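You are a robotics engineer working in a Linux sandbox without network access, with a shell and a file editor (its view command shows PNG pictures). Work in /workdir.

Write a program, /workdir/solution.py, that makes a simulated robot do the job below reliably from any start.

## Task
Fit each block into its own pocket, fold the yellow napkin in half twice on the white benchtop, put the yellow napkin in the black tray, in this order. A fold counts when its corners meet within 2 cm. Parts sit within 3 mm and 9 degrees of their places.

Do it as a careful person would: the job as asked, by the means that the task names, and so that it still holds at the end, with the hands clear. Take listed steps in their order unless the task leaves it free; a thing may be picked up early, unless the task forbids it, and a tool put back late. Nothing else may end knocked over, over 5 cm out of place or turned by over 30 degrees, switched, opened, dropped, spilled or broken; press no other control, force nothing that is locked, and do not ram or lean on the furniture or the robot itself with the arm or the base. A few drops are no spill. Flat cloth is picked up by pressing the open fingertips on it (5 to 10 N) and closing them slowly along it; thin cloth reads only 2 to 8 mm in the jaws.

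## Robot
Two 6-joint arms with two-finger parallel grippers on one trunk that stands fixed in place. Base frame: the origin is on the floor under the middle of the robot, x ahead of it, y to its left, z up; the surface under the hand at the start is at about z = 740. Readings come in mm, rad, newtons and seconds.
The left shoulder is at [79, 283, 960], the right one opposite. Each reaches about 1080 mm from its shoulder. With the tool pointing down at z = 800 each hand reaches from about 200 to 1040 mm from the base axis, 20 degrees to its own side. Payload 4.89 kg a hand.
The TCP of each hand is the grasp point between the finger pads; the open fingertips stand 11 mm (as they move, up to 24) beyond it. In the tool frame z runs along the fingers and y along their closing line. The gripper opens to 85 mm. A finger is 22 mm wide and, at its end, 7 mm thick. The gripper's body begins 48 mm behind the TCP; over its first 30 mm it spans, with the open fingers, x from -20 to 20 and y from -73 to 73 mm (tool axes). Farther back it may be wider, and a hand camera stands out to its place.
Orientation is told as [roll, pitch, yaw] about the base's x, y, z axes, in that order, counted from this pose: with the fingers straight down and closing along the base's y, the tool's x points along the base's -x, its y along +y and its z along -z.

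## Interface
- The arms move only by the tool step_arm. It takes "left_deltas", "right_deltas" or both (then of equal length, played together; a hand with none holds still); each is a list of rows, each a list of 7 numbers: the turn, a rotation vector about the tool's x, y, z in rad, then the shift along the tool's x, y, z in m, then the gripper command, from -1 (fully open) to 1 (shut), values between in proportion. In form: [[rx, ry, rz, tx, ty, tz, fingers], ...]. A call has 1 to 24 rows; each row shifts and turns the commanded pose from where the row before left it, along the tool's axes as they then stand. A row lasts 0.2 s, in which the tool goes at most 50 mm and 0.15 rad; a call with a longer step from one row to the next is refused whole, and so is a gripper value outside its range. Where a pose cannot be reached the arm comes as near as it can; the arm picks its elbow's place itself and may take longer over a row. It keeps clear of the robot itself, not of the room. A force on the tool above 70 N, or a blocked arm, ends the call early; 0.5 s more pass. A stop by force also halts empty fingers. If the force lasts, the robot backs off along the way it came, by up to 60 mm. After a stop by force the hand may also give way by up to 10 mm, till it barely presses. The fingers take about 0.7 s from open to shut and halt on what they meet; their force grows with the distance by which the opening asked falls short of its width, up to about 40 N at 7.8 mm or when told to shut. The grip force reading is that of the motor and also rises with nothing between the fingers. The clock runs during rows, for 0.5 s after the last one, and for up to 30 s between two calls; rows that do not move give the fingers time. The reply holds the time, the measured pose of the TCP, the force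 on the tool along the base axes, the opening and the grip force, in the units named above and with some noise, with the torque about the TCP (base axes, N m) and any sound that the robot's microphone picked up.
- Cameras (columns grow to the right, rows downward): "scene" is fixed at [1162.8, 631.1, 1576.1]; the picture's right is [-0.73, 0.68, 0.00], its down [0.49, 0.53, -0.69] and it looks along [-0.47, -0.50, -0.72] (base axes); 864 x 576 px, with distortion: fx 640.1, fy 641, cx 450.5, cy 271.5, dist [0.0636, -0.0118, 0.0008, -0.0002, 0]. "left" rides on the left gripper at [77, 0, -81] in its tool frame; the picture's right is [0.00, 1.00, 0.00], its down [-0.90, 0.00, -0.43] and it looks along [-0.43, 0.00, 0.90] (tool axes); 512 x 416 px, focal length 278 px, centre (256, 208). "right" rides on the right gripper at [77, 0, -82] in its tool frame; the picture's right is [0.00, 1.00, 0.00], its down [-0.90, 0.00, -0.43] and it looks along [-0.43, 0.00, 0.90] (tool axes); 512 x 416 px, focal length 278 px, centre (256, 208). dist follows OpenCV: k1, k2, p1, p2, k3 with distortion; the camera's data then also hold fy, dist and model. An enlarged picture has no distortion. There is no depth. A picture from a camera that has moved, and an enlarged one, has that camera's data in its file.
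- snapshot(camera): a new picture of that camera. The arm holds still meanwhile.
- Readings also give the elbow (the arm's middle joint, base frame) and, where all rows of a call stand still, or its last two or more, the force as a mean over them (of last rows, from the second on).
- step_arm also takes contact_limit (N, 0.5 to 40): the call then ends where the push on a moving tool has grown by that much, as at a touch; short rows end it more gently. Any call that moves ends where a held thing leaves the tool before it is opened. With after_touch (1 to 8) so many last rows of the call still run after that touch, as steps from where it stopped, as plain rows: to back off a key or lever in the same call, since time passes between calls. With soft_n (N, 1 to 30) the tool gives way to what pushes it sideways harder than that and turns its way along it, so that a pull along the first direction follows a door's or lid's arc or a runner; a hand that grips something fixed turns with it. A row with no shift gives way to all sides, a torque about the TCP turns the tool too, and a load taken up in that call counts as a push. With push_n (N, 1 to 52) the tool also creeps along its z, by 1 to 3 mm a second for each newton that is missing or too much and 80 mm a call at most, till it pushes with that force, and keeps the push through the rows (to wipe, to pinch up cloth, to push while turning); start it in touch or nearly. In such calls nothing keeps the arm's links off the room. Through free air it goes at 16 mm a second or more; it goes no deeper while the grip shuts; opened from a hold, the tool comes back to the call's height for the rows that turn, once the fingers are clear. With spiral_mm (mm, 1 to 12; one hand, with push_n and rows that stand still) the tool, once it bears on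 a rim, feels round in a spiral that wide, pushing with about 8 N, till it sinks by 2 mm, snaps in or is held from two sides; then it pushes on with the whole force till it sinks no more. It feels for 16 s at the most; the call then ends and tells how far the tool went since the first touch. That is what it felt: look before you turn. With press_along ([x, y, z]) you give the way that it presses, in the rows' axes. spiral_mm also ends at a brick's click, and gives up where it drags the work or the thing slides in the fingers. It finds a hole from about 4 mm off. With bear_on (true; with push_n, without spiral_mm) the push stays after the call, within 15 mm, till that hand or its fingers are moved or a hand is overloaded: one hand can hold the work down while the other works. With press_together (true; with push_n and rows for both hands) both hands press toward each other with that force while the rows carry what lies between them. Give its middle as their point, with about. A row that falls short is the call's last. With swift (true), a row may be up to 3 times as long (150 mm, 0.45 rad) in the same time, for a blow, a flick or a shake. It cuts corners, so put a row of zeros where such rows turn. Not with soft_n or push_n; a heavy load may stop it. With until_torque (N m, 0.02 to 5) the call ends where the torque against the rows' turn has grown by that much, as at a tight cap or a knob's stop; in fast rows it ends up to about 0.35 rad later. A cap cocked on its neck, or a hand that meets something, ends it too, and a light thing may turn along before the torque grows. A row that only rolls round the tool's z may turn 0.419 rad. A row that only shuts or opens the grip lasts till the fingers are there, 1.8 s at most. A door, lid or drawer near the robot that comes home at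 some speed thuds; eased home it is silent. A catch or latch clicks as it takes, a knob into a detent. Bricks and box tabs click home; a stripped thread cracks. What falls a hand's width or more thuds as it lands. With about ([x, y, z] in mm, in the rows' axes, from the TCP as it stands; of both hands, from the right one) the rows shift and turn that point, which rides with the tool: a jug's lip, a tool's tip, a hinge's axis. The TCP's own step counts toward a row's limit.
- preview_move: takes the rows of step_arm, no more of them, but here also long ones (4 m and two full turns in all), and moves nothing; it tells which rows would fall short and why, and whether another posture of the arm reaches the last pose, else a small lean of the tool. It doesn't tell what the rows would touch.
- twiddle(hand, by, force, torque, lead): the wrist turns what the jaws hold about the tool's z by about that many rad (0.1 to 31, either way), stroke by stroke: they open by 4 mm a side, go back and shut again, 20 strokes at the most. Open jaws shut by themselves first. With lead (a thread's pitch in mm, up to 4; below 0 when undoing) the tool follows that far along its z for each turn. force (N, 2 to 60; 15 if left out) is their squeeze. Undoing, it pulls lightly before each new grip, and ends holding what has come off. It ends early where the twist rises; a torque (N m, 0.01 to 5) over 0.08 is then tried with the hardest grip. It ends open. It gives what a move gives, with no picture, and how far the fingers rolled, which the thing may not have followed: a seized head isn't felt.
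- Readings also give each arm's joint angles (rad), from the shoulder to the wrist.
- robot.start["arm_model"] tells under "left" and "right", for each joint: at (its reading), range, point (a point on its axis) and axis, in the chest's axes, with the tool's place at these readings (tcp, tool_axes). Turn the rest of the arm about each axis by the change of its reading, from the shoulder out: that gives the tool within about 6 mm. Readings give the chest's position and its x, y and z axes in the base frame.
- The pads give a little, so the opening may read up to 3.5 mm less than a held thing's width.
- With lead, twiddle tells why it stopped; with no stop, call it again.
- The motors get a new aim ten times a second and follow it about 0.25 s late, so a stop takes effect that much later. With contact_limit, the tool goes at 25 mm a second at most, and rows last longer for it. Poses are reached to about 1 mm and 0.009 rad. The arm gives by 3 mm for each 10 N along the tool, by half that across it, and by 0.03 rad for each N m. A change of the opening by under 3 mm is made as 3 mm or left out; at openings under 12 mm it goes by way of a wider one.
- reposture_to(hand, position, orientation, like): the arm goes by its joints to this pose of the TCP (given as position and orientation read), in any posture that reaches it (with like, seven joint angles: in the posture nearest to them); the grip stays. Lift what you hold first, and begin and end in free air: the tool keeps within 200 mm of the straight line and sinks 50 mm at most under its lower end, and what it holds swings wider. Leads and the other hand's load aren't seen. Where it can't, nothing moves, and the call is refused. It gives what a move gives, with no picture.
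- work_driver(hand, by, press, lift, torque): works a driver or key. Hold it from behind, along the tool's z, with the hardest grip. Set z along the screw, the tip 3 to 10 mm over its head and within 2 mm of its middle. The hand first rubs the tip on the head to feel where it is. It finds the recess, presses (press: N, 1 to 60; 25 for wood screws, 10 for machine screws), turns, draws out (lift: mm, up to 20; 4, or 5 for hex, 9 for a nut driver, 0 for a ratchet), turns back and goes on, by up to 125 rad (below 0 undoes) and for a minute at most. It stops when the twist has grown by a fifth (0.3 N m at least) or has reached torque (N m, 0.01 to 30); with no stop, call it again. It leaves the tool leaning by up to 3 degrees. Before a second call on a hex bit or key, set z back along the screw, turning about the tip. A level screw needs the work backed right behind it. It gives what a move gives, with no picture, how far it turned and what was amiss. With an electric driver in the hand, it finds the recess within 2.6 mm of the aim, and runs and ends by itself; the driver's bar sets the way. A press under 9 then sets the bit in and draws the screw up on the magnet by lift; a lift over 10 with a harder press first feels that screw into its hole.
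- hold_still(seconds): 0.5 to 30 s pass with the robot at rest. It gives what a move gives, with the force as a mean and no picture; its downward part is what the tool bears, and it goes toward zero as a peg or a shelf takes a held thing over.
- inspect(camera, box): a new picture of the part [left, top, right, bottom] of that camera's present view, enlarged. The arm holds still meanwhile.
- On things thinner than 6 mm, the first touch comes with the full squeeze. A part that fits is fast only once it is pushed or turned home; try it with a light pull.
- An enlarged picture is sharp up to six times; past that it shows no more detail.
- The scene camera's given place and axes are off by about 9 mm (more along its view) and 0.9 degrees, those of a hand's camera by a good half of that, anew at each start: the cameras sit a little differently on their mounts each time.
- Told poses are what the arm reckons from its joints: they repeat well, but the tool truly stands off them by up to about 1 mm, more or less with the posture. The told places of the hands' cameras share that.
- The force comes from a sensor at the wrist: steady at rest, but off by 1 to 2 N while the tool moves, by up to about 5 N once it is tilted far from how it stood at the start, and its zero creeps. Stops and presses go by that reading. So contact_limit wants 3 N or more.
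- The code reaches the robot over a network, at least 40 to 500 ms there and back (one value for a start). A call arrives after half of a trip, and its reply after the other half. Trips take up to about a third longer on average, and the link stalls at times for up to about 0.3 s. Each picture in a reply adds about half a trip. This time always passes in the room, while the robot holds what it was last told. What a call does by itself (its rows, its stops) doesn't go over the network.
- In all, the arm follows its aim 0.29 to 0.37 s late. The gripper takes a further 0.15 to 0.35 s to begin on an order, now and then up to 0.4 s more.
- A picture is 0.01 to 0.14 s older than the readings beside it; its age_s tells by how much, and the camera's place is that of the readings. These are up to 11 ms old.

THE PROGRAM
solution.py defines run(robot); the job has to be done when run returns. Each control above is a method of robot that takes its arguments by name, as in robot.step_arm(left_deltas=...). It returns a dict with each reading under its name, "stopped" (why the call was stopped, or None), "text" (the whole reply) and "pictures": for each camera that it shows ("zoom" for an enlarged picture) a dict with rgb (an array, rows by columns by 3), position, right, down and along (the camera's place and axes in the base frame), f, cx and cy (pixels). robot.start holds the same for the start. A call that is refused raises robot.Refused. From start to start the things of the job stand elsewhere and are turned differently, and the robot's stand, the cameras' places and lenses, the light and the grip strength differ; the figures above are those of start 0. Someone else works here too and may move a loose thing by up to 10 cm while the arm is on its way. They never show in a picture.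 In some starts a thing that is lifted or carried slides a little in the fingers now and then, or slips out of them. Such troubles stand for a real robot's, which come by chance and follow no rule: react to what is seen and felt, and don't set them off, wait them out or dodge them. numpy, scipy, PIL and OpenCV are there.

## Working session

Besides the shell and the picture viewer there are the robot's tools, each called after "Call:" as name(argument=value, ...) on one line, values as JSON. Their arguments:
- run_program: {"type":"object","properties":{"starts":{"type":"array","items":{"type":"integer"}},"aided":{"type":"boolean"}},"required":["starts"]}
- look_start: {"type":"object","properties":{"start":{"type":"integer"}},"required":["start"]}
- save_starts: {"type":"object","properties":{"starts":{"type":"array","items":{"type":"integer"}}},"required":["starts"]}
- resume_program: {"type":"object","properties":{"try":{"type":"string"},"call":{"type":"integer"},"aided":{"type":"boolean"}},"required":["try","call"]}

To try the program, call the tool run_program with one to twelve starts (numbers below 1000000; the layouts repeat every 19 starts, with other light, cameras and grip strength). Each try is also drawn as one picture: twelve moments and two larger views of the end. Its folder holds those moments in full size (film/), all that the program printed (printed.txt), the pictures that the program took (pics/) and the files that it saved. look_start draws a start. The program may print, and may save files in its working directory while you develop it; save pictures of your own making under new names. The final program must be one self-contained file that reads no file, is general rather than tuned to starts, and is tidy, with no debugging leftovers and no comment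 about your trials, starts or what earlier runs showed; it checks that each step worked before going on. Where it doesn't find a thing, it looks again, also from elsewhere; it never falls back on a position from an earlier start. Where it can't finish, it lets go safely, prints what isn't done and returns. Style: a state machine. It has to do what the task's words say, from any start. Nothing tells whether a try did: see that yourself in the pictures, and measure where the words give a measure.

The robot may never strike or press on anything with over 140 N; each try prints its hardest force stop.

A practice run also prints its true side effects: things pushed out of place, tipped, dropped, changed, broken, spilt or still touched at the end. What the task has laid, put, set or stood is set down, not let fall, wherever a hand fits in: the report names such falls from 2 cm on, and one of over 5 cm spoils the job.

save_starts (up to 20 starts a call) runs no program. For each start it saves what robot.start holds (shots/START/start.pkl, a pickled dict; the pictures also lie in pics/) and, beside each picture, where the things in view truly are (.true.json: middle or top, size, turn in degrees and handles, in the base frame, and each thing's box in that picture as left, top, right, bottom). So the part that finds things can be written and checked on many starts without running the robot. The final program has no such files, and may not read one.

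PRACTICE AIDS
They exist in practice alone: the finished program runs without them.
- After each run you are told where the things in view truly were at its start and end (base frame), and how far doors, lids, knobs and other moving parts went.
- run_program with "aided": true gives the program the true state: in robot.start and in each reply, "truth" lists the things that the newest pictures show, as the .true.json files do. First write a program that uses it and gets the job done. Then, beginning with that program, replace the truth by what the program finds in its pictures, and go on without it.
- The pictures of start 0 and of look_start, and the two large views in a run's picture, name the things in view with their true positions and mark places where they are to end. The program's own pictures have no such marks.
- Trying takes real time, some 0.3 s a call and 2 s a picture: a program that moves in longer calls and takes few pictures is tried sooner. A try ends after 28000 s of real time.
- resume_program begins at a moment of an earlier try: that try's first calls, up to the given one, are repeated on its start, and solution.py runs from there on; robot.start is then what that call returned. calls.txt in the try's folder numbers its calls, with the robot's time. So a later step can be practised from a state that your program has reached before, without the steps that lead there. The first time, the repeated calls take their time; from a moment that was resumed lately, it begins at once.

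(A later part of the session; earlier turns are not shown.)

```bash
cd /workdir && cat src/p8_napkin.py
```

```text
# ---------------------------------------------------------------- handling the napkin

SPREAD_OPENING = 38.0
FOLD_OPENING = 50.0
PINCH_INSET = 18.0
HEM_INSET = 36.0
PINCH_FORCE = 7.0
FINGER_HALF = 11.0
LEDGE = 10.0
FRONT_MARGIN = 22.0
ACROSS = -np.pi / 2
AWAY, TOWARD = 1, -1
ANY_LEAN = (0.0, 0.2, -0.2, 0.38, -0.38, 0.52, -0.55)

Spot = namedtuple("Spot", "index place cornered worth")
Pair = namedtuple("Pair", "merit first second whole")
Hold = namedtuple("Hold", "yaw pitch")
Station = namedtuple("Station", "middle line span height tilt", defaults=(0.0,))
Grasp = namedtuple("Grasp", "cost places line holds opening")


def tips_at(place, height, yaw, pitch, opening=0.0):
    """The pose with the fingertips' lower edge at a height over a place on the bench."""
    tip = at_height(place, BENCH_Z + height + FINGER_HALF * abs(np.sin(pitch)))
    return tool_pose(tip, yaw, pitch).backed(tip_reach(opening))


def station_at(left, right, height=0.0):
    return Station((left + right)[:2] / 2, heading(right - left), float(length((right - left)[:2])), height)


def lift_to(here, start):
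    """Stations that lift cloth straight up and take it to the one from which it is laid down."""
    height, turning = min(start.height, 215), wrap(start.line - here.line)
    return [Station(here.middle + (start.middle - here.middle) * t, here.line + turning * t, here.span,
                    height + (start.height - height) * min(1, 2 * t)) for t in (0, 0.25, 0.5, 0.75, 1)]


def tip_of(arm):
    return arm.pose.backed(-tip_reach(arm.opening)).p


def straight_down(pose):
    return [float(v) for v in -pose.R[2]]


def pinch_spots(cloth, front):
    """Places just inside the outline that are worth a pinch: the ends of hems and other points that stick out."""
    outline, count = cloth.outline, len(cloth.outline)
    inner = cloth.plan.places[cloth.depth >= PINCH_INSET]
    marks = [(int(length(outline - hem.points[end]).argmin()), cornered, 1.0)
             for hem in cloth.hems for end, cornered in zip((0, -1), hem.cornered)]
    bend = cloth.bends(10)
    peaks = np.flatnonzero((bend > 0.55) & (bend == ndimage.maximum_filter1d(bend, 15, mode="wrap")))
    marks += [(int(k), False, 0.5) for k in peaks]
    marks += [(k, False, -0.5) for k in range(0, count, 6)]
    spots = []
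    for index, cornered, worth in sorted(marks, key=lambda mark: (-mark[1], -mark[2])):
        if all(min((index - s.index) % count, (s.index - index) % count) > 8 for s in spots):
            spots.append(Spot(index, inner[length(inner - outline[index]).argmin()], cornered, worth))
    return [spot for spot in spots if spot.place[0] > front + 16]


def spreading_pairs(cloth, front, random, doubt):
    """Pairs of places to take the napkin by, with their merits: best are those far apart along one hem.
    The cloth lies to the left of the line from the first place to the second."""
    count = len(cloth.outline)
    on_hem = np.zeros(count, bool)
    for hem in cloth.hems:
        on_hem[length(cloth.outline[:, None] - hem.points).argmin(0)] = True
    spots, pairs = pinch_spots(cloth, front), []
    luck = {spot.index: doubt * random.standard_normal() for spot in spots}
    for a in spots:
        for b in spots:
            arc = np.arange(a.index, a.index + (b.index - a.index) % count) % count
            chord = length(cloth.outline[a.index] - cloth.outline[b.index])
            if length(a.place - b.place) > 95 and len(arc) * OUTLINE_STEP < 1.35 * NAPKIN_SIDE:
                straight = chord / (len(arc) * OUTLINE_STEP)
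                merit = min(chord, NAPKIN_SIDE) * (0.3 + 0.7 * on_hem[arc].mean()) * straight ** 1.5
                merit += 25 * (a.worth + b.worth) + 35 * (a.cornered + b.cornered) - 3 * max(0, chord - NAPKIN_SIDE - 5)
                whole = chord > 0.85 * NAPKIN_SIDE and straight > 0.9 and on_hem[arc].mean() > 0.5
                pairs.append(Pair(merit + luck[a.index] + luck[b.index], a.place, b.place, whole))
    return pairs


class NapkinHands:
    """The hands at work on the napkin. A station tells where they are: the middle between their
    fingertips, the heading of the line from the left one to the right one, their distance and height,
    and their tilt about that line."""

    def __init__(self, rig, scene):
        self.rig, self.scene = rig, scene
        self.holds = {}

    # Planning

    def lane(self):
        """The middle of the clearest square of bench at its front edge, and the room round a napkin there."""
        x = self.scene.front + FRONT_MARGIN + NAPKIN_SIDE / 2
        places = np.array([(x, y) for y in np.arange(-300, 120, 2.0)])
        room = (np.abs(places[:, None] - self.scene.obstacles()[:, :2]) - NAPKIN_SIDE / 2).max(2).min(1)
        best = (np.minimum(room, 30) - 0.04 * np.abs(places[:, 1])).argmax()
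        return places[best], room[best]

    def poses(self, station, holds=None, leaning=True):
        poses = {}
        along = towards(station.line)
        for arm, hold in (holds or self.holds).items():
            place = station.middle - arm.side * along * station.span / 2
            pose = tips_at(place, station.height, station.line + hold.yaw, hold.pitch)
            tip = pose.backed(-tip_reach(0)).p
            pose = Frame(tip, spin(station.tilt * at_height(along, 0))) @ pose.shifted(-tip)
            poses[arm] = arm.leaning_out(pose, tip) if leaning else pose
        return poses

    def hold_options(self, arm, place, line, stations, opening, swings, leans):
        """The holds that a hand can take at a place and keep through some stations, with their costs and
        poses. A swing turns the closing line from square to the hands' line; a lean tips the hand outward."""
        obstacles = self.scene.obstacles()
        options = []
        for swing, flip, lean in product(swings, (0, 1), leans):
            hold = Hold(((arm is self.rig.right) + flip) * np.pi + swing, lean if flip else -lean)
            pose = tips_at(place, 0, line + hold.yaw, hold.pitch, opening)
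            if not arm.reaches(pose, pose.raised(70)) or hand_room(pose.raised(5), opening, obstacles, True) < 4:
                continue
            later = [self.poses(station, {arm: hold})[arm] for station in stations]
            wound = [arm.angles(p)[0] - arm.angles(pose)[0] - wrap(s.line - line) for p, s in zip(later, stations)]
            if arm.reaches(*later) and np.abs(wound).max() < 1.5 and hand_room(later[-1].raised(5), 25, obstacles) > 2:
                strain = length(rotvec_of(later[-1].R.T @ self.poses(stations[-1], {arm: hold}, False)[arm].R))
                cost = abs(lean - leans[0]) + 0.6 * abs(swing) + 0.1 * flip + 3 * strain
                options.append((cost, hold, [pose] + later))
        return options

    def plan_grasp(self, places, stations, opening, swings, leans):
        """The easiest way for the two hands to pinch two places and go through some stations, or None."""
        left, right = self.rig.arms
        line = heading(places[right] - places[left])
        if abs(wrap(line - ACROSS)) > 2.0:
            return None
        if stations[0].height > 100:
            stations = lift_to(station_at(places[left], places[right]), stations[0])[:3] + stations
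        options = [self.hold_options(arm, places[arm], line, stations, opening, swings, leans) for arm in (left, right)]
        pairs = sorted(((a[0] + b[0] + 0.2 * (a[1].pitch != b[1].pitch), a, b) for a, b in product(*options)),
                       key=lambda pair: pair[0])
        for cost, a, b in pairs[:400]:
            if all(self.rig.arm_gap({left: p, right: q}) > 14 for p, q in zip(a[2], b[2])):
                return Grasp(cost, places, line, {left: a[1], right: b[1]}, opening)
        return None

    def trail(self, end, drop, way, run_up=105):
        """Stations that lay hanging cloth down behind the hands. Going away from the robot they draw it
        up over the bench's front edge, so that its lower hem cannot tuck under; coming toward the robot
        they have a run-up for that."""
        front, x = self.scene.front, end.middle[0]
        if way == AWAY:
            path = [(front - 45, drop + 45, 0), (front - 45, drop - 45, 0),
                    (front + 0.2 * drop, 0.85 * (drop - 45), 0.3), (front + 0.6 * drop, 0.4 * drop, 0.7)]
        else:
            path = [(x + drop + run_up - 50, drop + 45, 0), (x + drop + run_up - 50, drop + 10, 0), (x + drop - 60, drop - 60, 0)]
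        path += [(x - way * 45, 40, 1), (x - way * 12, end.height + 10, 1)] if end.height < 30 else []
        path += [(x, end.height, 1)]
        return [end._replace(middle=np.array([x, end.middle[1]]), height=height, tilt=end.tilt * share) for x, height, share in path]

    # Taking hold and letting go

    def together(self):
        """The holding hands, in groups that can press in one call."""
        return [[arm for arm, hold in self.holds.items() if hold.pitch == pitch]
                for pitch in {hold.pitch for hold in self.holds.values()}]

    def touch_down(self, poses):
        """Lower the fingertips on to the cloth."""
        for _ in range(3):
            touched = self.rig.move({arm: [pose.raised(-8)] for arm, pose in poses.items()}, step=5, contact_limit=4)
            height = max(arm.pose.p[2] - pose.p[2] for arm, pose in poses.items())
            if height < 12 or max(arm.force[2] for arm in poses) > 3:
                break
        if not touched or height > 18:
            raise Trouble(f"the fingertips came to rest {height:.0f} mm over the bench")

    def approach(self, grasp):
        """Bring the hands over the places of a grasp; gives their poses on the bench."""
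        rig = self.rig
        poses = {arm: tips_at(grasp.places[arm], 0, grasp.line + hold.yaw, hold.pitch, grasp.opening)
                 for arm, hold in grasp.holds.items()}
        for arm in poses:
            arm.order = grasp.opening
        if len(poses) == 2:
            rig.travel_both({arm: pose.raised(70) for arm, pose in poses.items()})
        else:
            rig.travel(*next((arm, pose.raised(70)) for arm, pose in poses.items()))
        rig.go({arm: [pose.raised(35)] for arm, pose in poses.items()}, step=20)
        self.holds = dict(grasp.holds)
        return poses

    def pinch(self, grasp):
        """Press the open fingertips on the cloth and close them slowly along it."""
        poses = self.approach(grasp)
        for arms in self.together():
            self.touch_down({arm: poses[arm] for arm in arms})
            rows = {arm: [] for arm in arms}
            for order, arm in product((grasp.opening, *np.arange(grasp.opening, 12.4, -6.25), 0), arms):
                arm.order = order
                rows[arm].append(arm.still())
            self.rig.play(rows, push_n=PINCH_FORCE, press_along=straight_down(poses[arms[0]]))
        self.check_held()

    def check_held(self, least=0.2):
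        for arm in self.holds:
            if not least < arm.opening < 14:
                raise Trouble(f"the {arm.name} jaws read {arm.opening:.1f} mm, which is not a good pinch of cloth")

    def lay_hem(self, station, way):
        """Come down while backing off, which lays the hem beyond the pinch outward, and let go."""
        low = station._replace(middle=station.middle - (way * 28, 0), height=5)
        self.carry([low._replace(height=10), low], step=8)
        self.rig.set_fingers({arm: 24 for arm in self.holds})
        self.withdraw(28 * UP)

    def slip_off(self, outward):
        """Open the fingers a little and draw them off the fold."""
        self.rig.set_fingers({arm: 22 for arm in self.holds})
        self.withdraw(25 * at_height(outward, 0) + 6 * UP)

    def withdraw(self, shift):
        paths = {arm: [arm.pose.shifted(shift), arm.pose.shifted(shift).raised(100)] for arm in self.holds}
        self.holds = {}
        if self.rig.move(paths, step=(10, 35)):
            self.rig.go(paths, step=(10, 35))

    # Carrying

    def station(self):
        a, b = (tip_of(arm) for arm in self.rig.arms)
        return station_at(a, b, (a[2] + b[2]) / 2 - BENCH_Z)

    def paths(self, stations):
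        poses = [self.poses(station) for station in stations]
        return {arm: [pose[arm] for pose in poses] for arm in self.holds}

    def carry(self, stations, step=20):
        self.rig.go(self.paths(stations), step)
        self.check_held()

    def hang(self, here, start):
        stations = lift_to(here, start)
        self.carry([here._replace(height=20), stations[0]], step=(10, 20))
        self.carry(stations[1:], step=25)

    def draw_taut(self, station):
        """Move the hands apart till the cloth between them pulls; gives their distance."""
        def pull():
            return (self.rig.left.force - self.rig.right.force)[:2] @ towards(station.line) / 2

        slack = pull()
        for _ in range(3):
            stopped = self.rig.move(self.paths([station._replace(span=NAPKIN_SIDE + 10)]), 5, contact_limit=3.5)
            self.check_held()
            if not stopped or pull() - slack > 1.0:
                break
        return self.station().span

    # The steps

    def plan_spread(self, pairs):
        """The best grasp for spreading, its stations, and the way in which they trail the cloth. A whole
        hem should trail on the side on which the napkin lay, or else it ends up curled over."""
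        left, right = self.rig.arms
        lane, _ = self.lane()
        choices = []
        for pair, way, kept in product(pairs, (AWAY, TOWARD), (True, False)):
            ends = np.array([pair.first, pair.second])
            inset = HEM_INSET if pair.whole and kept else PINCH_INSET
            ends += (inset - PINCH_INSET) * left_of(unit(pair.second - pair.first))
            places = dict(zip((right, left) if (way == AWAY) == kept else (left, right), ends))
            merit = pair.merit + 20 * (way == AWAY) + kept * (60 if pair.whole else 10)
            choices += [(merit - cost, places, inset, way, run_up) for cost, run_up in ((0, 105), (25, 40))[:1 + (way == TOWARD)]]
        for _, places, inset, way, run_up in sorted(choices, key=lambda choice: -choice[0])[:300]:
            end = Station(lane + (way * (NAPKIN_SIDE / 2 - inset - 9) - 9, 0), ACROSS, NAPKIN_SIDE - 2 * PINCH_INSET, inset + 10)
            stations = self.trail(end, NAPKIN_SIDE - inset, way, run_up)
            narrow = max(length(places[left] - places[right]), 170)
            checked = [stations[0]._replace(span=narrow), stations[0], end._replace(span=narrow), end._replace(height=5)]
            grasp = self.plan_grasp(places, checked, SPREAD_OPENING, (0, 0.4, -0.4, 0.8, -0.8), ANY_LEAN)
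            if grasp:
                return grasp, stations, way
        raise Trouble("no two places of the napkin can be pinched")

    def spread(self, pairs):
        """Take the napkin by two places, draw it taut between them, and trail it on to the bench."""
        grasp, stations, way = self.plan_spread(pairs)
        self.pinch(grasp)
        here = self.station()
        over_bench = stations[0]._replace(middle=np.maximum(stations[0].middle, (self.scene.front + 90, -np.inf)))
        self.hang(here._replace(span=here.span - 10), over_bench)
        span = min(self.draw_taut(over_bench) - 8, stations[0].span + 4)
        stations = [station._replace(span=span) for station in stations]
        self.carry(stations)
        self.lay_hem(stations[-1], way)

    def plan_fold(self, first, second, leans):
        """A grasp at the two ends of a fold, for the left and the right hand, or None."""
        stations = self.fold_stations(length(first - second))
        return self.plan_grasp(dict(zip(self.rig.arms, (first, second))), [stations[0], stations[-1]], FOLD_OPENING, (0,), leans)

    def fold_stations(self, span):
        drop = (NAPKIN_SIDE - FOLD_OPENING) / 2 + 5
        end = Station(np.array([self.scene.front + FRONT_MARGIN + 12 + drop, self.lane()[0][1]]), ACROSS, span, 12, -0.45)
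        return self.trail(end, drop, AWAY)

    def fold(self, grasp):
        """Lift the napkin by the line of the fold so that its halves hang together, and trail it down."""
        self.pinch(grasp)
        self.check_held(least=1.2)
        here = self.station()
        stations = self.fold_stations(here.span)
        self.hang(here, stations[0])
        self.carry(stations, step=15)
        self.slip_off((AWAY, 0))

    def gather(self, arm, hold, edge, inward, thickness):
        """Take all layers at a folded edge: one finger holds them down, and the other one pushes the edge up to it."""
        deep, rig = 42.0, self.rig
        inner = at_height(edge + deep * inward, BENCH_Z + thickness)
        axis = np.cross(at_height(inward, 0), UP)

        def pose_at(opening):
            pose = tips_at(inner[:2] - inward * opening / 2, thickness, heading(left_of(inward)) + hold.yaw, hold.pitch, deep + 6)
            return Frame(inner, spin(np.arctan(thickness / (max(opening, 13) + 7)) * axis)) @ pose.shifted(-inner)

        orders = (*np.linspace(deep + 6, 13, 7), 0)
        arm.order, first = orders[0], pose_at(orders[0])
        rig.travel(arm, first.raised(35))
        self.holds = {arm: hold}
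        self.touch_down({arm: first})
        rows = [arm.still()]
        for before, arm.order in zip(orders, orders[1:]):
            rows += [arm.row(pose_at(before), pose_at(max(arm.order, 8))), arm.still()]
        rig.play({arm: rows}, push_n=8, press_along=straight_down(first))
        self.check_held(least=2.5)

    def stow(self, corner, inward):
        """Take the folded napkin by the corner at which all its layers join, and trail it over a corner of the tray into it."""
        tray, arm = self.scene.tray, self.rig.right
        half, line = NAPKIN_SIDE / 2 / np.sqrt(2), heading(left_of(inward))
        drop, place = 2 * half - 42, corner + 20 * inward
        plans = []
        for way in unit(tray.carry(at_height(TRAY_OUTLINE, 0))[:, :2] - tray.p[:2]):
            rim, last = -np.sqrt(2) * TRAY_HALF, half - 38
            path = [(rim - 30, drop + 50, 0), (rim - 30, drop + 6, 0), (rim + 0.35 * drop, 0.85 * drop, 0.3),
                    (rim + 0.75 * drop, 0.5 * drop, 0.7), (last - 30, 50, 1), (last, TRAY_FLOOR + 14, 1)]
            stations = [Station(tray.p[:2] + way * run, heading(way) + ACROSS, 0, height, -0.3 * share) for run, height, share in path]
            plans += [(cost + 0.2 * abs(wrap(stations[0].line - line)), hold, way, stations)
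                      for cost, hold, _ in self.hold_options(arm, place, line, [stations[0], stations[-1]], FOLD_OPENING, (0,), (0,))]
        if not plans:
            raise Trouble("the folded napkin cannot be taken to the tray from where it lies")
        _, hold, way, stations = min(plans, key=lambda plan: plan[0])
        self.gather(arm, hold, corner, inward, 4.5)
        self.hang(Station(tip_of(arm)[:2], line, 0, 0), stations[0])
        self.carry(stations, step=15)
        self.rig.set_fingers({arm: 26})
        self.withdraw(8 * at_height(way, 0) + 25 * UP)

    def shift_tray(self, by):
        """Draw the tray sideways with the shut fingers against the inside of its wall."""
        rig, arm, tray = self.rig, self.rig.right, self.scene.tray
        side = np.sign(by)
        start = tips_at(tray.p[:2] + (0, side * (TRAY_HALF - 32)), TRAY_FLOOR + 8, 0, 0)
        arm.order = 0
        rig.travel(arm, start.raised(45))
        if rig.move({arm: [start]}, step=5, contact_limit=5):
            rig.go({arm: [arm.pose.raised(60)]})
            raise Trouble("the fingers met something over the tray")
        end = start.shifted((0, by + side * 19, 0))
        rig.go({arm: [end, end.shifted((0, -side * 10, 0)), end.shifted((0, -side * 10, 110))]}, step=(5, 10, 35))
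        self.scene.tray = tray.shifted((0, by, 0))

    def lay_from_one_hand(self, arm):
        """Let the napkin hang from one hand, and trail it on to the bench."""
        rig, other = self.rig, self.rig.other(arm)
        rig.set_fingers({other: SPREAD_OPENING})
        rig.go({other: [other.pose.raised(40).shifted((0, other.side * 80, 0))]})
        rig.park(other)
        self.holds = {arm: Hold(tool_angles(arm.pose)[0] - ACROSS, self.holds[arm].pitch)}
        end = Station(self.lane()[0] - (NAPKIN_SIDE / 2 - HEM_INSET - 28, 0), ACROSS, 0, HEM_INSET + 10)
        stations = self.trail(end, NAPKIN_SIDE + 20, TOWARD)
        tip = tip_of(arm)
        self.carry([end._replace(middle=tip[:2], height=max(250, tip[2] - BENCH_Z))] + stations, step=25)
        self.lay_hem(end, TOWARD)

    def put_down(self):
        """Set down whatever cloth the hands still hold, and lift them."""
        holding = [arm for arm in self.holds if 0.2 < arm.opening < 14]
        if holding and tip_of(holding[0])[2] > BENCH_Z + 60:
            self.lay_from_one_hand(holding[0])
        elif self.holds:
            self.rig.set_fingers({arm: SPREAD_OPENING for arm in self.holds})
            self.withdraw(20 * UP)
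```

```bash
cd /workdir && cat src/p9_job.py
```

```text
# ---------------------------------------------------------------- the job

class State(Enum):
    SURVEY = auto()
    FIND_BLOCKS = auto()
    CHOOSE_BLOCK = auto()
    TAKE_BLOCK = auto()
    FIT_BLOCK = auto()
    STAGE_BLOCK = auto()
    LOOK_AT_NAPKIN = auto()
    MAKE_ROOM = auto()
    SPREAD = auto()
    FOLD_ONCE = auto()
    CHECK_HALF = auto()
    FOLD_TWICE = auto()
    CHECK_QUARTER = auto()
    STOW = auto()
    CHECK_TRAY = auto()
    DONE = auto()
    GIVE_UP = auto()


VISITS_ALLOWED = {State.SURVEY: 3, State.FIND_BLOCKS: 14, State.CHOOSE_BLOCK: 45, State.TAKE_BLOCK: 45,
                  State.FIT_BLOCK: 25, State.STAGE_BLOCK: 12, State.LOOK_AT_NAPKIN: 30, State.MAKE_ROOM: 3, State.SPREAD: 5,
                  State.FOLD_ONCE: 3, State.CHECK_HALF: 9, State.FOLD_TWICE: 3, State.CHECK_QUARTER: 9, State.STOW: 3, State.CHECK_TRAY: 5}
BLOCK_STATES = (State.FIND_BLOCKS, State.CHOOSE_BLOCK, State.TAKE_BLOCK, State.FIT_BLOCK, State.STAGE_BLOCK)


class Job:
    """The state machine. Each state's method gives the next state, or raises Trouble."""

    def __init__(self, robot):
        self.rig = Rig(robot)
        self.scene = Scene(self.rig)
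        self.block_hand = BlockHand(self.rig, self.scene)
        self.napkin_hands = NapkinHands(self.rig, self.scene)
        self.random = np.random.default_rng(0)
        self.napkin_hint = self.sheet = self.pale_on_top = self.closed_corner = None
        self.tray_shift = 0.0
        self.visits = dict.fromkeys(State, 0)

    def run(self, state=State.SURVEY):
        while state not in (State.DONE, State.GIVE_UP):
            self.visits[state] += 1
            if self.visits[state] > VISITS_ALLOWED[state]:
                state = State.GIVE_UP
                continue
            try:
                state = getattr(self, state.name.lower())()
            except Trouble as trouble:
                print(f"{state.name}: {trouble}")
                state = self.recover(state)
        print(state.name, len(self.scene.seated))

    def recover(self, state):
        self.free_hands()
        return State.FIND_BLOCKS if state in BLOCK_STATES else state if state is State.SURVEY else State.LOOK_AT_NAPKIN

    def free_hands(self):
        """Set down whatever is held, and lift the hands clear."""
        hand = self.block_hand
        try:
            if hand.hold is not None and hand.arm.opening > 8:
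                hand.set_aside()
            hand.hold = None
            self.napkin_hands.put_down()
        except Trouble as trouble:
            print(f"letting go: {trouble}")

    def survey(self):
        scene = self.scene
        self.rig.park(self.rig.right)
        scene.find_board()
        scene.calibrate()
        scene.find_front()
        scene.find_napkin()
        if scene.tray is None:
            scene.find_tray()
        return State.FIND_BLOCKS

    def find_blocks(self):
        scene = self.scene
        self.rig.left.order = FULL_OPENING
        scene.loose = {}
        scene.check_pockets()
        if len(scene.seated) == len(SHAPES):
            return State.LOOK_AT_NAPKIN
        scene.find_blocks()
        return State.CHOOSE_BLOCK

    def choose_block(self):
        if not self.scene.loose:
            return State.FIND_BLOCKS
        self.block_hand.plan()
        return State.TAKE_BLOCK

    def take_block(self):
        hand = self.block_hand
        if hand.take():
            return State.FIT_BLOCK if hand.for_pocket else State.STAGE_BLOCK
        self.scene.refind(hand.shape)
        return State.CHOOSE_BLOCK if hand.shape in self.scene.loose else State.FIND_BLOCKS

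    def fit_block(self):
        hand = self.block_hand
        if not hand.fit():
            raise Trouble(f"the {hand.shape.name} block will not go into its pocket")
        return State.CHOOSE_BLOCK if hand.check_seated() else State.FIND_BLOCKS

    def stage_block(self):
        self.block_hand.set_down(self.block_hand.grip.goal)
        return State.CHOOSE_BLOCK

    def see_napkin(self):
        self.rig.left.order = FULL_OPENING
        self.rig.park(self.rig.right)
        hint, self.napkin_hint = self.napkin_hint, None
        self.sheet = Sheet(self.scene.find_napkin(hint))
        return self.sheet

    def look_at_napkin(self):
        sheet = self.see_napkin()
        if self.napkin_hands.lane()[1] < 8 and not self.tray_shift:
            return State.MAKE_ROOM
        return State.FOLD_ONCE if any(sheet.open_from(side) for side in range(4)) else State.SPREAD

    def make_room(self):
        self.tray_shift = -min(42.0, 2 * (16 - self.napkin_hands.lane()[1]))
        self.napkin_hands.shift_tray(self.tray_shift)
        return State.LOOK_AT_NAPKIN

    def spread(self):
        self.napkin_hint = self.napkin_hands.lane()[0]
        self.napkin_hands.spread(spreading_pairs(self.scene.napkin, self.scene.front, self.random, 4 + 2 * self.visits[State.SPREAD]))
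        return State.LOOK_AT_NAPKIN

    def fold_once(self):
        """The half that comes to lie below is made a little longer: the second fold is taken by that ledge."""
        sheet, hands, plans = self.sheet, self.napkin_hands, []
        for side, on_top in product(range(4), (True, False)):
            weave = sheet.open_from(side)
            if weave:
                ends = sheet.fold_ends(weave, (NAPKIN_SIDE + (-LEDGE if on_top else LEDGE)) / 2, 16)
                grasp = hands.plan_fold(*(ends[::-1] if on_top else ends), (0.0, 0.2, 0.38))
                if grasp:
                    cost = grasp.cost + 0.2 * abs(wrap(grasp.line - ACROSS)) + 0.05 * weave.lacks[:, int(not on_top)].max()
                    plans.append((cost, grasp, weave.pale_first == on_top))
        if not plans:
            return State.SPREAD
        _, grasp, self.pale_on_top = min(plans, key=lambda plan: plan[0])
        self.napkin_hint = hands.lane()[0] - (NAPKIN_SIDE / 4, 0)
        hands.fold(grasp)
        return State.CHECK_HALF

    def check_half(self):
        sheet = self.see_napkin()
        side = sheet.side_facing((-1, 0))
        self.ledges = -sheet.weave(side + 1, 5, self.pale_on_top, -24).lacks[:, 0]
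        return State.FOLD_TWICE if sheet.measures(NAPKIN_SIDE - 3, (NAPKIN_SIDE + LEDGE) / 2, 16, side) else State.SPREAD

    def fold_twice(self):
        sheet, hands = self.sheet, self.napkin_hands
        side = sheet.side_facing((-1, 0))
        ledge, crease = sheet.fold_ends(sheet.weave(side, 4, least=-14), NAPKIN_SIDE / 2, 14)
        plans = [(grasp, end) for ends, end in (((ledge, crease), -1), ((crease, ledge), 1))
                 if (grasp := hands.plan_fold(*ends, (0.3, 0.22, 0.38)))]
        if not plans:
            return State.SPREAD
        grasp, end = min(plans, key=lambda plan: plan[0].cost)
        self.closed_corner = np.array([1.0, end])
        self.napkin_hint = hands.lane()[0] - (NAPKIN_SIDE / 4, 0)
        hands.fold(grasp)
        return State.CHECK_QUARTER

    def check_quarter(self):
        sheet = self.see_napkin()
        return State.STOW if sheet.measures(NAPKIN_SIDE / 2 + 5, NAPKIN_SIDE / 2 + 5, 25) else State.SPREAD

    def stow(self):
        sheet, hands = self.sheet, self.napkin_hands
        if self.tray_shift:
            hands.shift_tray(-self.tray_shift)
            self.tray_shift = 0.0
            return State.CHECK_QUARTER
        k = int((sheet.corners @ self.closed_corner).argmax())
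        inward = unit(sheet.corners[k - 2] - sheet.corners[k])
        self.rig.park(self.rig.left)
        self.napkin_hint = self.scene.tray.p[:2]
        hands.stow(sheet.cloth.rim(sheet.corners[k] + 60 * inward, -inward), inward)
        return State.CHECK_TRAY

    def check_tray(self):
        self.see_napkin()
        return State.DONE


def run(robot):
    Job(robot).run()
```

```bash
cd /workdir && cat src/p5_napkin_sight.py
```

```text
# ---------------------------------------------------------------- seeing the tray and the bench

TRAY_HALF = 120.0
TRAY_HEIGHT = 30.0
TRAY_FLOOR = 4.0
TRAY_OUTLINE = quad(TRAY_HALF, TRAY_HALF, TRAY_HALF)
TRAY_POINTS = np.vstack([at_height(np.linspace(a, b, 48), z) for z in (8, 19, TRAY_HEIGHT)
                         for a, b in zip(TRAY_OUTLINE, np.roll(TRAY_OUTLINE, -1, 0))])
TRAY = namedtuple("Solid", "corners")(np.vstack([at_height(TRAY_OUTLINE, TRAY_HEIGHT), at_height(grown(TRAY_OUTLINE, -4), 0)]))


def spot_tray(picture, colours):
    """The frame at the middle of the tray's underside, from a dark square in a lighter surround; None if
    there is none in view."""
    dark = colours.bright < 0.42 * np.percentile(colours.bright, 95)
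    layer = WORKSPACE.draw(picture, np.where(dark, 1, -1), BENCH_Z + 0.7 * TRAY_HEIGHT)
    offsets = Plan((-216, -216), (217, 217), WORKSPACE.cell).places
    best = (1.4, None)
    for yaw in np.radians(np.arange(-45, 45, 3)):
        out = np.abs(offsets @ turn(yaw)[:2, :2]).max(-1) - TRAY_HALF
        inner, outer = (out <= 0) & (out > -60), (out > 0) & (out < 28)
        score = cv2.filter2D(layer, -1, inner / inner.sum() - outer / outer.sum(), borderType=cv2.BORDER_CONSTANT)
        if score.max() > best[0]:
            best = (score.max(), Frame(at_height(WORKSPACE.places.reshape(-1, 2)[score.argmax()], BENCH_Z), turn(yaw)))
    return best[1]


def track_tray(picture, colours, last, hidden=None):
    """The tray's exact frame, from where it last stood or else from a search of the picture."""
    for guess in (last, spot_tray(picture, colours)):
        if guess is not None:
            fit = fit_block(picture, TRAY, guess, on_level(8, 0.05), (12, 8, 5, 3), hidden)
            if fit.support > 0.5 and fit.error < 1.5:
                return fit.frame
    return None


def bench_front(picture, colours):
    """The x at which the white benchtop begins; None if its front edge is not in view."""
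    bright = WORKSPACE.draw(picture, colours.bright / np.percentile(colours.bright, 95))
    pale = (WORKSPACE.draw(picture, colours.bench()) > 0.5) & (bright > 0.45)
    first = pale.argmax(0)
    before = bright[np.maximum(first - 5, 0), np.arange(len(first))]
    rows = first[(first > 5) & (before > 0) & (before < 0.3)]
    votes = np.convolve(np.bincount(rows, minlength=8), np.ones(7), "same")
    if votes.max() < 75:
        return None
    return float(WORKSPACE.low[0] + WORKSPACE.cell * (np.median(rows[np.abs(rows - votes.argmax()) <= 4]) - 0.5))


# ---------------------------------------------------------------- seeing the napkin

NAPKIN_SIDE = 340.0
NAPKIN_HUE = 46.0
PLAID_PITCH = 34.0
PLAID_STRIPE = 10.0
OUTLINE_STEP = 2.5

Hem = namedtuple("Hem", "points span cornered")


def yellowness(colours):
    """Saturation in the napkin's hue; shading leaves it alone."""
    off = np.abs((colours.hue - NAPKIN_HUE + 180) % 360 - 180)
    lit = np.clip(colours.bright / np.percentile(colours.bright, 95) * (1 + 2 * colours.saturation) * 8 - 2.4, 0, 1)
    return np.float32(colours.saturation * lit * np.clip((17 + 0.9 / (colours.saturation + 0.01) - off) / 5, 0, 1))


def signed_area(polygon):
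    return float((left_of(polygon) * np.roll(polygon, -1, 0)).sum() / 2)


def resampled(loop, step):
    loop = np.vstack([loop, loop[:1]])
    run = np.r_[0, np.cumsum(length(np.diff(loop, axis=0)))]
    return np.column_stack([np.interp(np.arange(0, run[-1], step), run, c) for c in loop.T])


def stretches(flags):
    """The index ranges in which a closed chain of flags is set."""
    shift = int(np.argmin(flags))
    labels, count = ndimage.label(np.roll(flags, -shift))
    return [np.flatnonzero(labels == k + 1) + shift for k in range(count)]


def see_cloth(picture, colours, plan, excluded):
    """The napkin in a picture, or None."""
    yellow = plan.draw(picture, yellowness(colours) * ~excluded, BENCH_Z + 2)
    near = cv2.dilate(yellow, disc(4 / plan.cell))
    mask = morph(yellow > np.maximum(0.05, 0.3 * near), cv2.MORPH_CLOSE, 10 / plan.cell)
    for part in blobs(morph(mask, cv2.MORPH_OPEN, 2 / plan.cell), 6000 / plan.cell ** 2):
        if np.percentile(yellow[part], 85) > 0.3:
            return Cloth(plan, yellow, ndimage.binary_fill_holes(part), plan.draw(picture, np.ones(excluded.shape), BENCH_Z + 2) > 0.5)
    return None


class Cloth:
    """The napkin as a picture shows it from above: its outline (anticlockwise), area and free hems."""

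    def __init__(self, plan, yellow, mask, seen):
        self.plan, self.yellow, self.mask = plan, yellow, mask
        contour = max(cv2.findContours(np.uint8(mask), cv2.RETR_EXTERNAL, cv2.CHAIN_APPROX_NONE)[0], key=len)
        loop = ndimage.gaussian_filter1d(plan.place(contour[:, 0]), 1.5, axis=0, mode="wrap")
        self.outline = resampled(loop if signed_area(loop) > 0 else loop[::-1], OUTLINE_STEP)
        self.area = signed_area(self.outline)
        self.middle = (self.outline.min(0) + self.outline.max(0)) / 2
        self.whole = bool(plan.read(plan.room(seen), self.outline).min() > 4 + plan.cell)
        self.depth = plan.room(mask)
        self.hems = self.find_hems()

    def bends(self, reach):
        """The angle by which the outline turns at each point, over so many points either way."""
        before = self.outline - np.roll(self.outline, reach, 0)
        after = np.roll(self.outline, -reach, 0) - self.outline
        return np.arctan2((left_of(before) * after).sum(1), (before * after).sum(1))

    def hem_scores(self):
        """How well the plaid inside each point of the outline matches that of a hem, for the hems that
        end in a yellow band and for those that end in a pale one."""
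        reach = int(0.5 * PLAID_PITCH / OUTLINE_STEP)
        chain = np.stack([np.roll(self.outline, -k, 0) for k in range(-reach, reach + 1)], 1)
        tangent = unit(chain[:, -1] - chain[:, 0])
        depths = np.arange(4.0, 46.0, 1.5)
        along = np.linspace(-0.5, 0.5, 12, endpoint=False) * PLAID_PITCH
        grid = (chain.mean(1)[:, None, None] + depths[:, None, None] * left_of(tangent)[:, None, None]
                + along[:, None] * tangent[:, None, None])
        profile = self.plan.read(self.yellow, grid).mean(2)
        inside = self.plan.read(self.mask, grid).mean((1, 2)) > 0.93
        swing = profile.std(1) / np.maximum(profile.mean(1), 0.05)
        profile = unit(profile - profile.mean(1, keepdims=True))
        scores = []
        for stripe_at in (PLAID_PITCH - PLAID_STRIPE / 2, PLAID_STRIPE / 2):
            each = []
            for shift in (-2.5, 0, 2.5):
                off = np.abs((depths - stripe_at - shift + PLAID_PITCH / 2) % PLAID_PITCH - PLAID_PITCH / 2)
                template = np.clip((off - PLAID_STRIPE / 2) / 5, -0.5, 0.5)
                each.append(profile @ unit(template - template.mean()))
            scores.append(np.max(each, 0) * inside * np.clip(swing / 0.22, 0, 1))
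        return scores

    def find_hems(self):
        hems = []
        count = len(self.outline)
        for score in self.hem_scores():
            good = (ndimage.median_filter(score, 5, mode="wrap") > 0.75) & (np.abs(self.bends(7)) < 0.6)
            for run in stretches(good):
                if len(run) * OUTLINE_STEP >= 25:
                    (first, starts), (last, ends) = self.hem_end(run[::-1]), self.hem_end(run)
                    points = self.outline[np.arange(first, last + 1) % count]
                    hems.append(Hem(points, OUTLINE_STEP * (len(points) - 1), (starts, ends)))
        return sorted(hems, key=lambda hem: -hem.span)

    def hem_end(self, run):
        """Follows a hem on for as long as it keeps straight; tells where it ends, and whether in a corner."""
        count, way = len(self.outline), int(np.sign(run[-1] - run[0]))
        last = self.outline[run[-min(len(run), 16):] % count]
        tangent = unit(last[-1] - last[0])
        inward = way * left_of(tangent)
        end = run[-1]
        while abs(end - run[-1]) < 14 and abs((self.outline[(end + way) % count] - last.mean(0)) @ inward) < 3.5:
            end += way
        onward = unit(self.outline[(end + 14 * way) % count] - self.outline[(end + 2 * way) % count])
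        return end, bool(onward @ inward > 0.93)

    def rectangle(self):
        """The corners (anticlockwise) of the four-sided figure that runs along most of the outline."""
        corners = cv2.boxPoints(cv2.minAreaRect(np.float32(self.outline))).astype(float)
        corners = corners if signed_area(corners) > 0 else corners[::-1]
        for tolerance in (25, 10, 5):
            lines = []
            for a, b in zip(corners, np.roll(corners, -1, 0)):
                along, off = (self.outline - a) @ unit(b - a), (self.outline - a) @ left_of(unit(b - a))
                near = (np.abs(off) < tolerance) & (along > 10) & (along < length(b - a) - 10)
                if near.sum() < 10:
                    return corners
                vx, vy, x, y = cv2.fitLine(np.float32(self.outline[near]), cv2.DIST_HUBER, 0, 0.01, 0.01).ravel()
                lines.append(np.cross((x, y, 1), (x + vx, y + vy, 1)))
            meets = np.cross(np.roll(lines, 1, 0), lines)
            corners = meets[:, :2] / meets[:, 2:]
        return corners

    def misfit(self, corners):
        """How far the outline strays from a figure at the worst, and how far it keeps from its corners."""
        return max(np.abs(outside_by(corners, self.outline)).max(), length(self.outline[:, None] - corners).min(0).max() / 1.4)

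    def rim(self, point, way):
        """Where a ray from a point on the cloth leaves it."""
        ray = point + np.arange(0, 1.5 * NAPKIN_SIDE, 0.5)[:, None] * way
        return ray[(self.plan.read(self.mask, ray) > 0.5).argmin()]

    def thread(self, point, way):
        """Places on a line from rim to rim, and the length of cloth up to each, counted from the middle of a pale stripe."""
        start = self.rim(point, -way)
        run = np.arange(0, max(length(self.rim(point, way) - start), 2.0))
        places = start + run[:, None] * way
        band = np.linspace(-0.5, 0.5, 12, endpoint=False)[:, None] * PLAID_PITCH * left_of(way)
        profile = self.plan.read(self.yellow, places[:, None] + band).mean(1)
        wave = (ndimage.uniform_filter1d(profile, int(PLAID_PITCH)) - profile) * np.exp(-2j * np.pi * run / PLAID_PITCH)
        phase = np.unwrap(np.angle(ndimage.gaussian_filter1d(wave, 16, mode="constant")))
        trusted = np.clip(run, min(45, run[-1] / 2), max(run[-1] - 45, run[-1] / 2))
        return places, run + PLAID_PITCH * np.interp(trusted, run, phase) / (2 * np.pi)


class Weave:
    """Parallel lines across the napkin's top layer, with the length of cloth from the hem at their
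    start to each of their places, as the plaid tells it. Of two opposite hems one is pale. `lacks` is
    the cloth that is missing at each line's start and end; below zero, a lower layer sticks out."""

    def __init__(self, cloth, points, way, pale_first, least):
        self.places, counts = zip(*(cloth.thread(point, way) for point in points))
        readings = []
        for pale in (True, False) if pale_first is None else (pale_first,):
            lengths = [count + (0.5 if pale else -0.5) * PLAID_STRIPE for count in counts]
            lengths = [own - PLAID_PITCH * np.floor((own[0] - least) / PLAID_PITCH) for own in lengths]
            lacks = np.array([(own[0], NAPKIN_SIDE - own[-1]) for own in lengths])
            readings.append((np.abs(lacks[:, 0] - 1).sum(), pale, lengths, lacks))
        _, self.pale_first, self.lengths, self.lacks = min(readings, key=lambda reading: reading[0])

    def place(self, line, cloth_length):
        return self.places[line][np.abs(self.lengths[line] - cloth_length).argmin()]


class Sheet:
    """The napkin as a four-sided figure; side k runs anticlockwise from corner k."""

    def __init__(self, cloth):
        self.cloth = cloth
        self.corners = cloth.rectangle()
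        self.sides = np.roll(self.corners, -1, 0) - self.corners
        self.misfit = cloth.misfit(self.corners)

    def way(self, side):
        return unit(self.sides[side % 4] - self.sides[(side + 2) % 4])

    def outward(self, side):
        return -left_of(self.way(side))

    def side_facing(self, direction):
        return max(range(4), key=lambda side: self.outward(side) @ direction)

    def measures(self, along, across, tolerance, side=0):
        """Whether the figure is a rectangle of this size."""
        sides = np.roll(self.sides, -side, 0)
        square = np.abs((unit(sides) * np.roll(unit(sides), 1, 0)).sum(1)).max() < 0.12
        return square and (np.abs(length(sides).reshape(2, 2) - (along, across)) < tolerance).all()

    def weave(self, side, lines, pale_first=None, least=-8):
        """Lines that run along a side, from near it to near the opposite one."""
        first, last = (self.corners[k % 4] + self.sides[k % 4] / 2 for k in (side, side + 2))
        inset = 24 * unit(last - first)
        return Weave(self.cloth, np.linspace(first + inset, last - inset, lines), self.way(side), pale_first, least)

    def open_from(self, side):
        """The weave along a side if the napkin lies smooth from the hem at that side's start to beyond
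        its middle, and no more than a pleat's worth is missing at the far end; else None."""
        if not self.measures(NAPKIN_SIDE - 40, NAPKIN_SIDE - 6, (50, 22), side):
            return None
        along, across = self.weave(side, 5), self.weave(side - 1, 7).lacks[:5]
        smooth = np.abs(along.lacks[:, 0]).max() < 12 and np.abs(np.median(along.lacks[:, 0])) < 6
        return along if smooth and np.abs(across).max() < 12 and along.lacks[:, 1].max() < 95 else None

    def fold_ends(self, weave, cloth_length, inset):
        """Places just inside the two ends of the line across a weave that has so much cloth before it."""
        ends = [weave.place(line, cloth_length) for line in (0, -1)]
        out = unit(ends[0] - ends[1])
        return [self.cloth.rim(end, way) - inset * way for end, way in zip(ends, (out, -out))]
```

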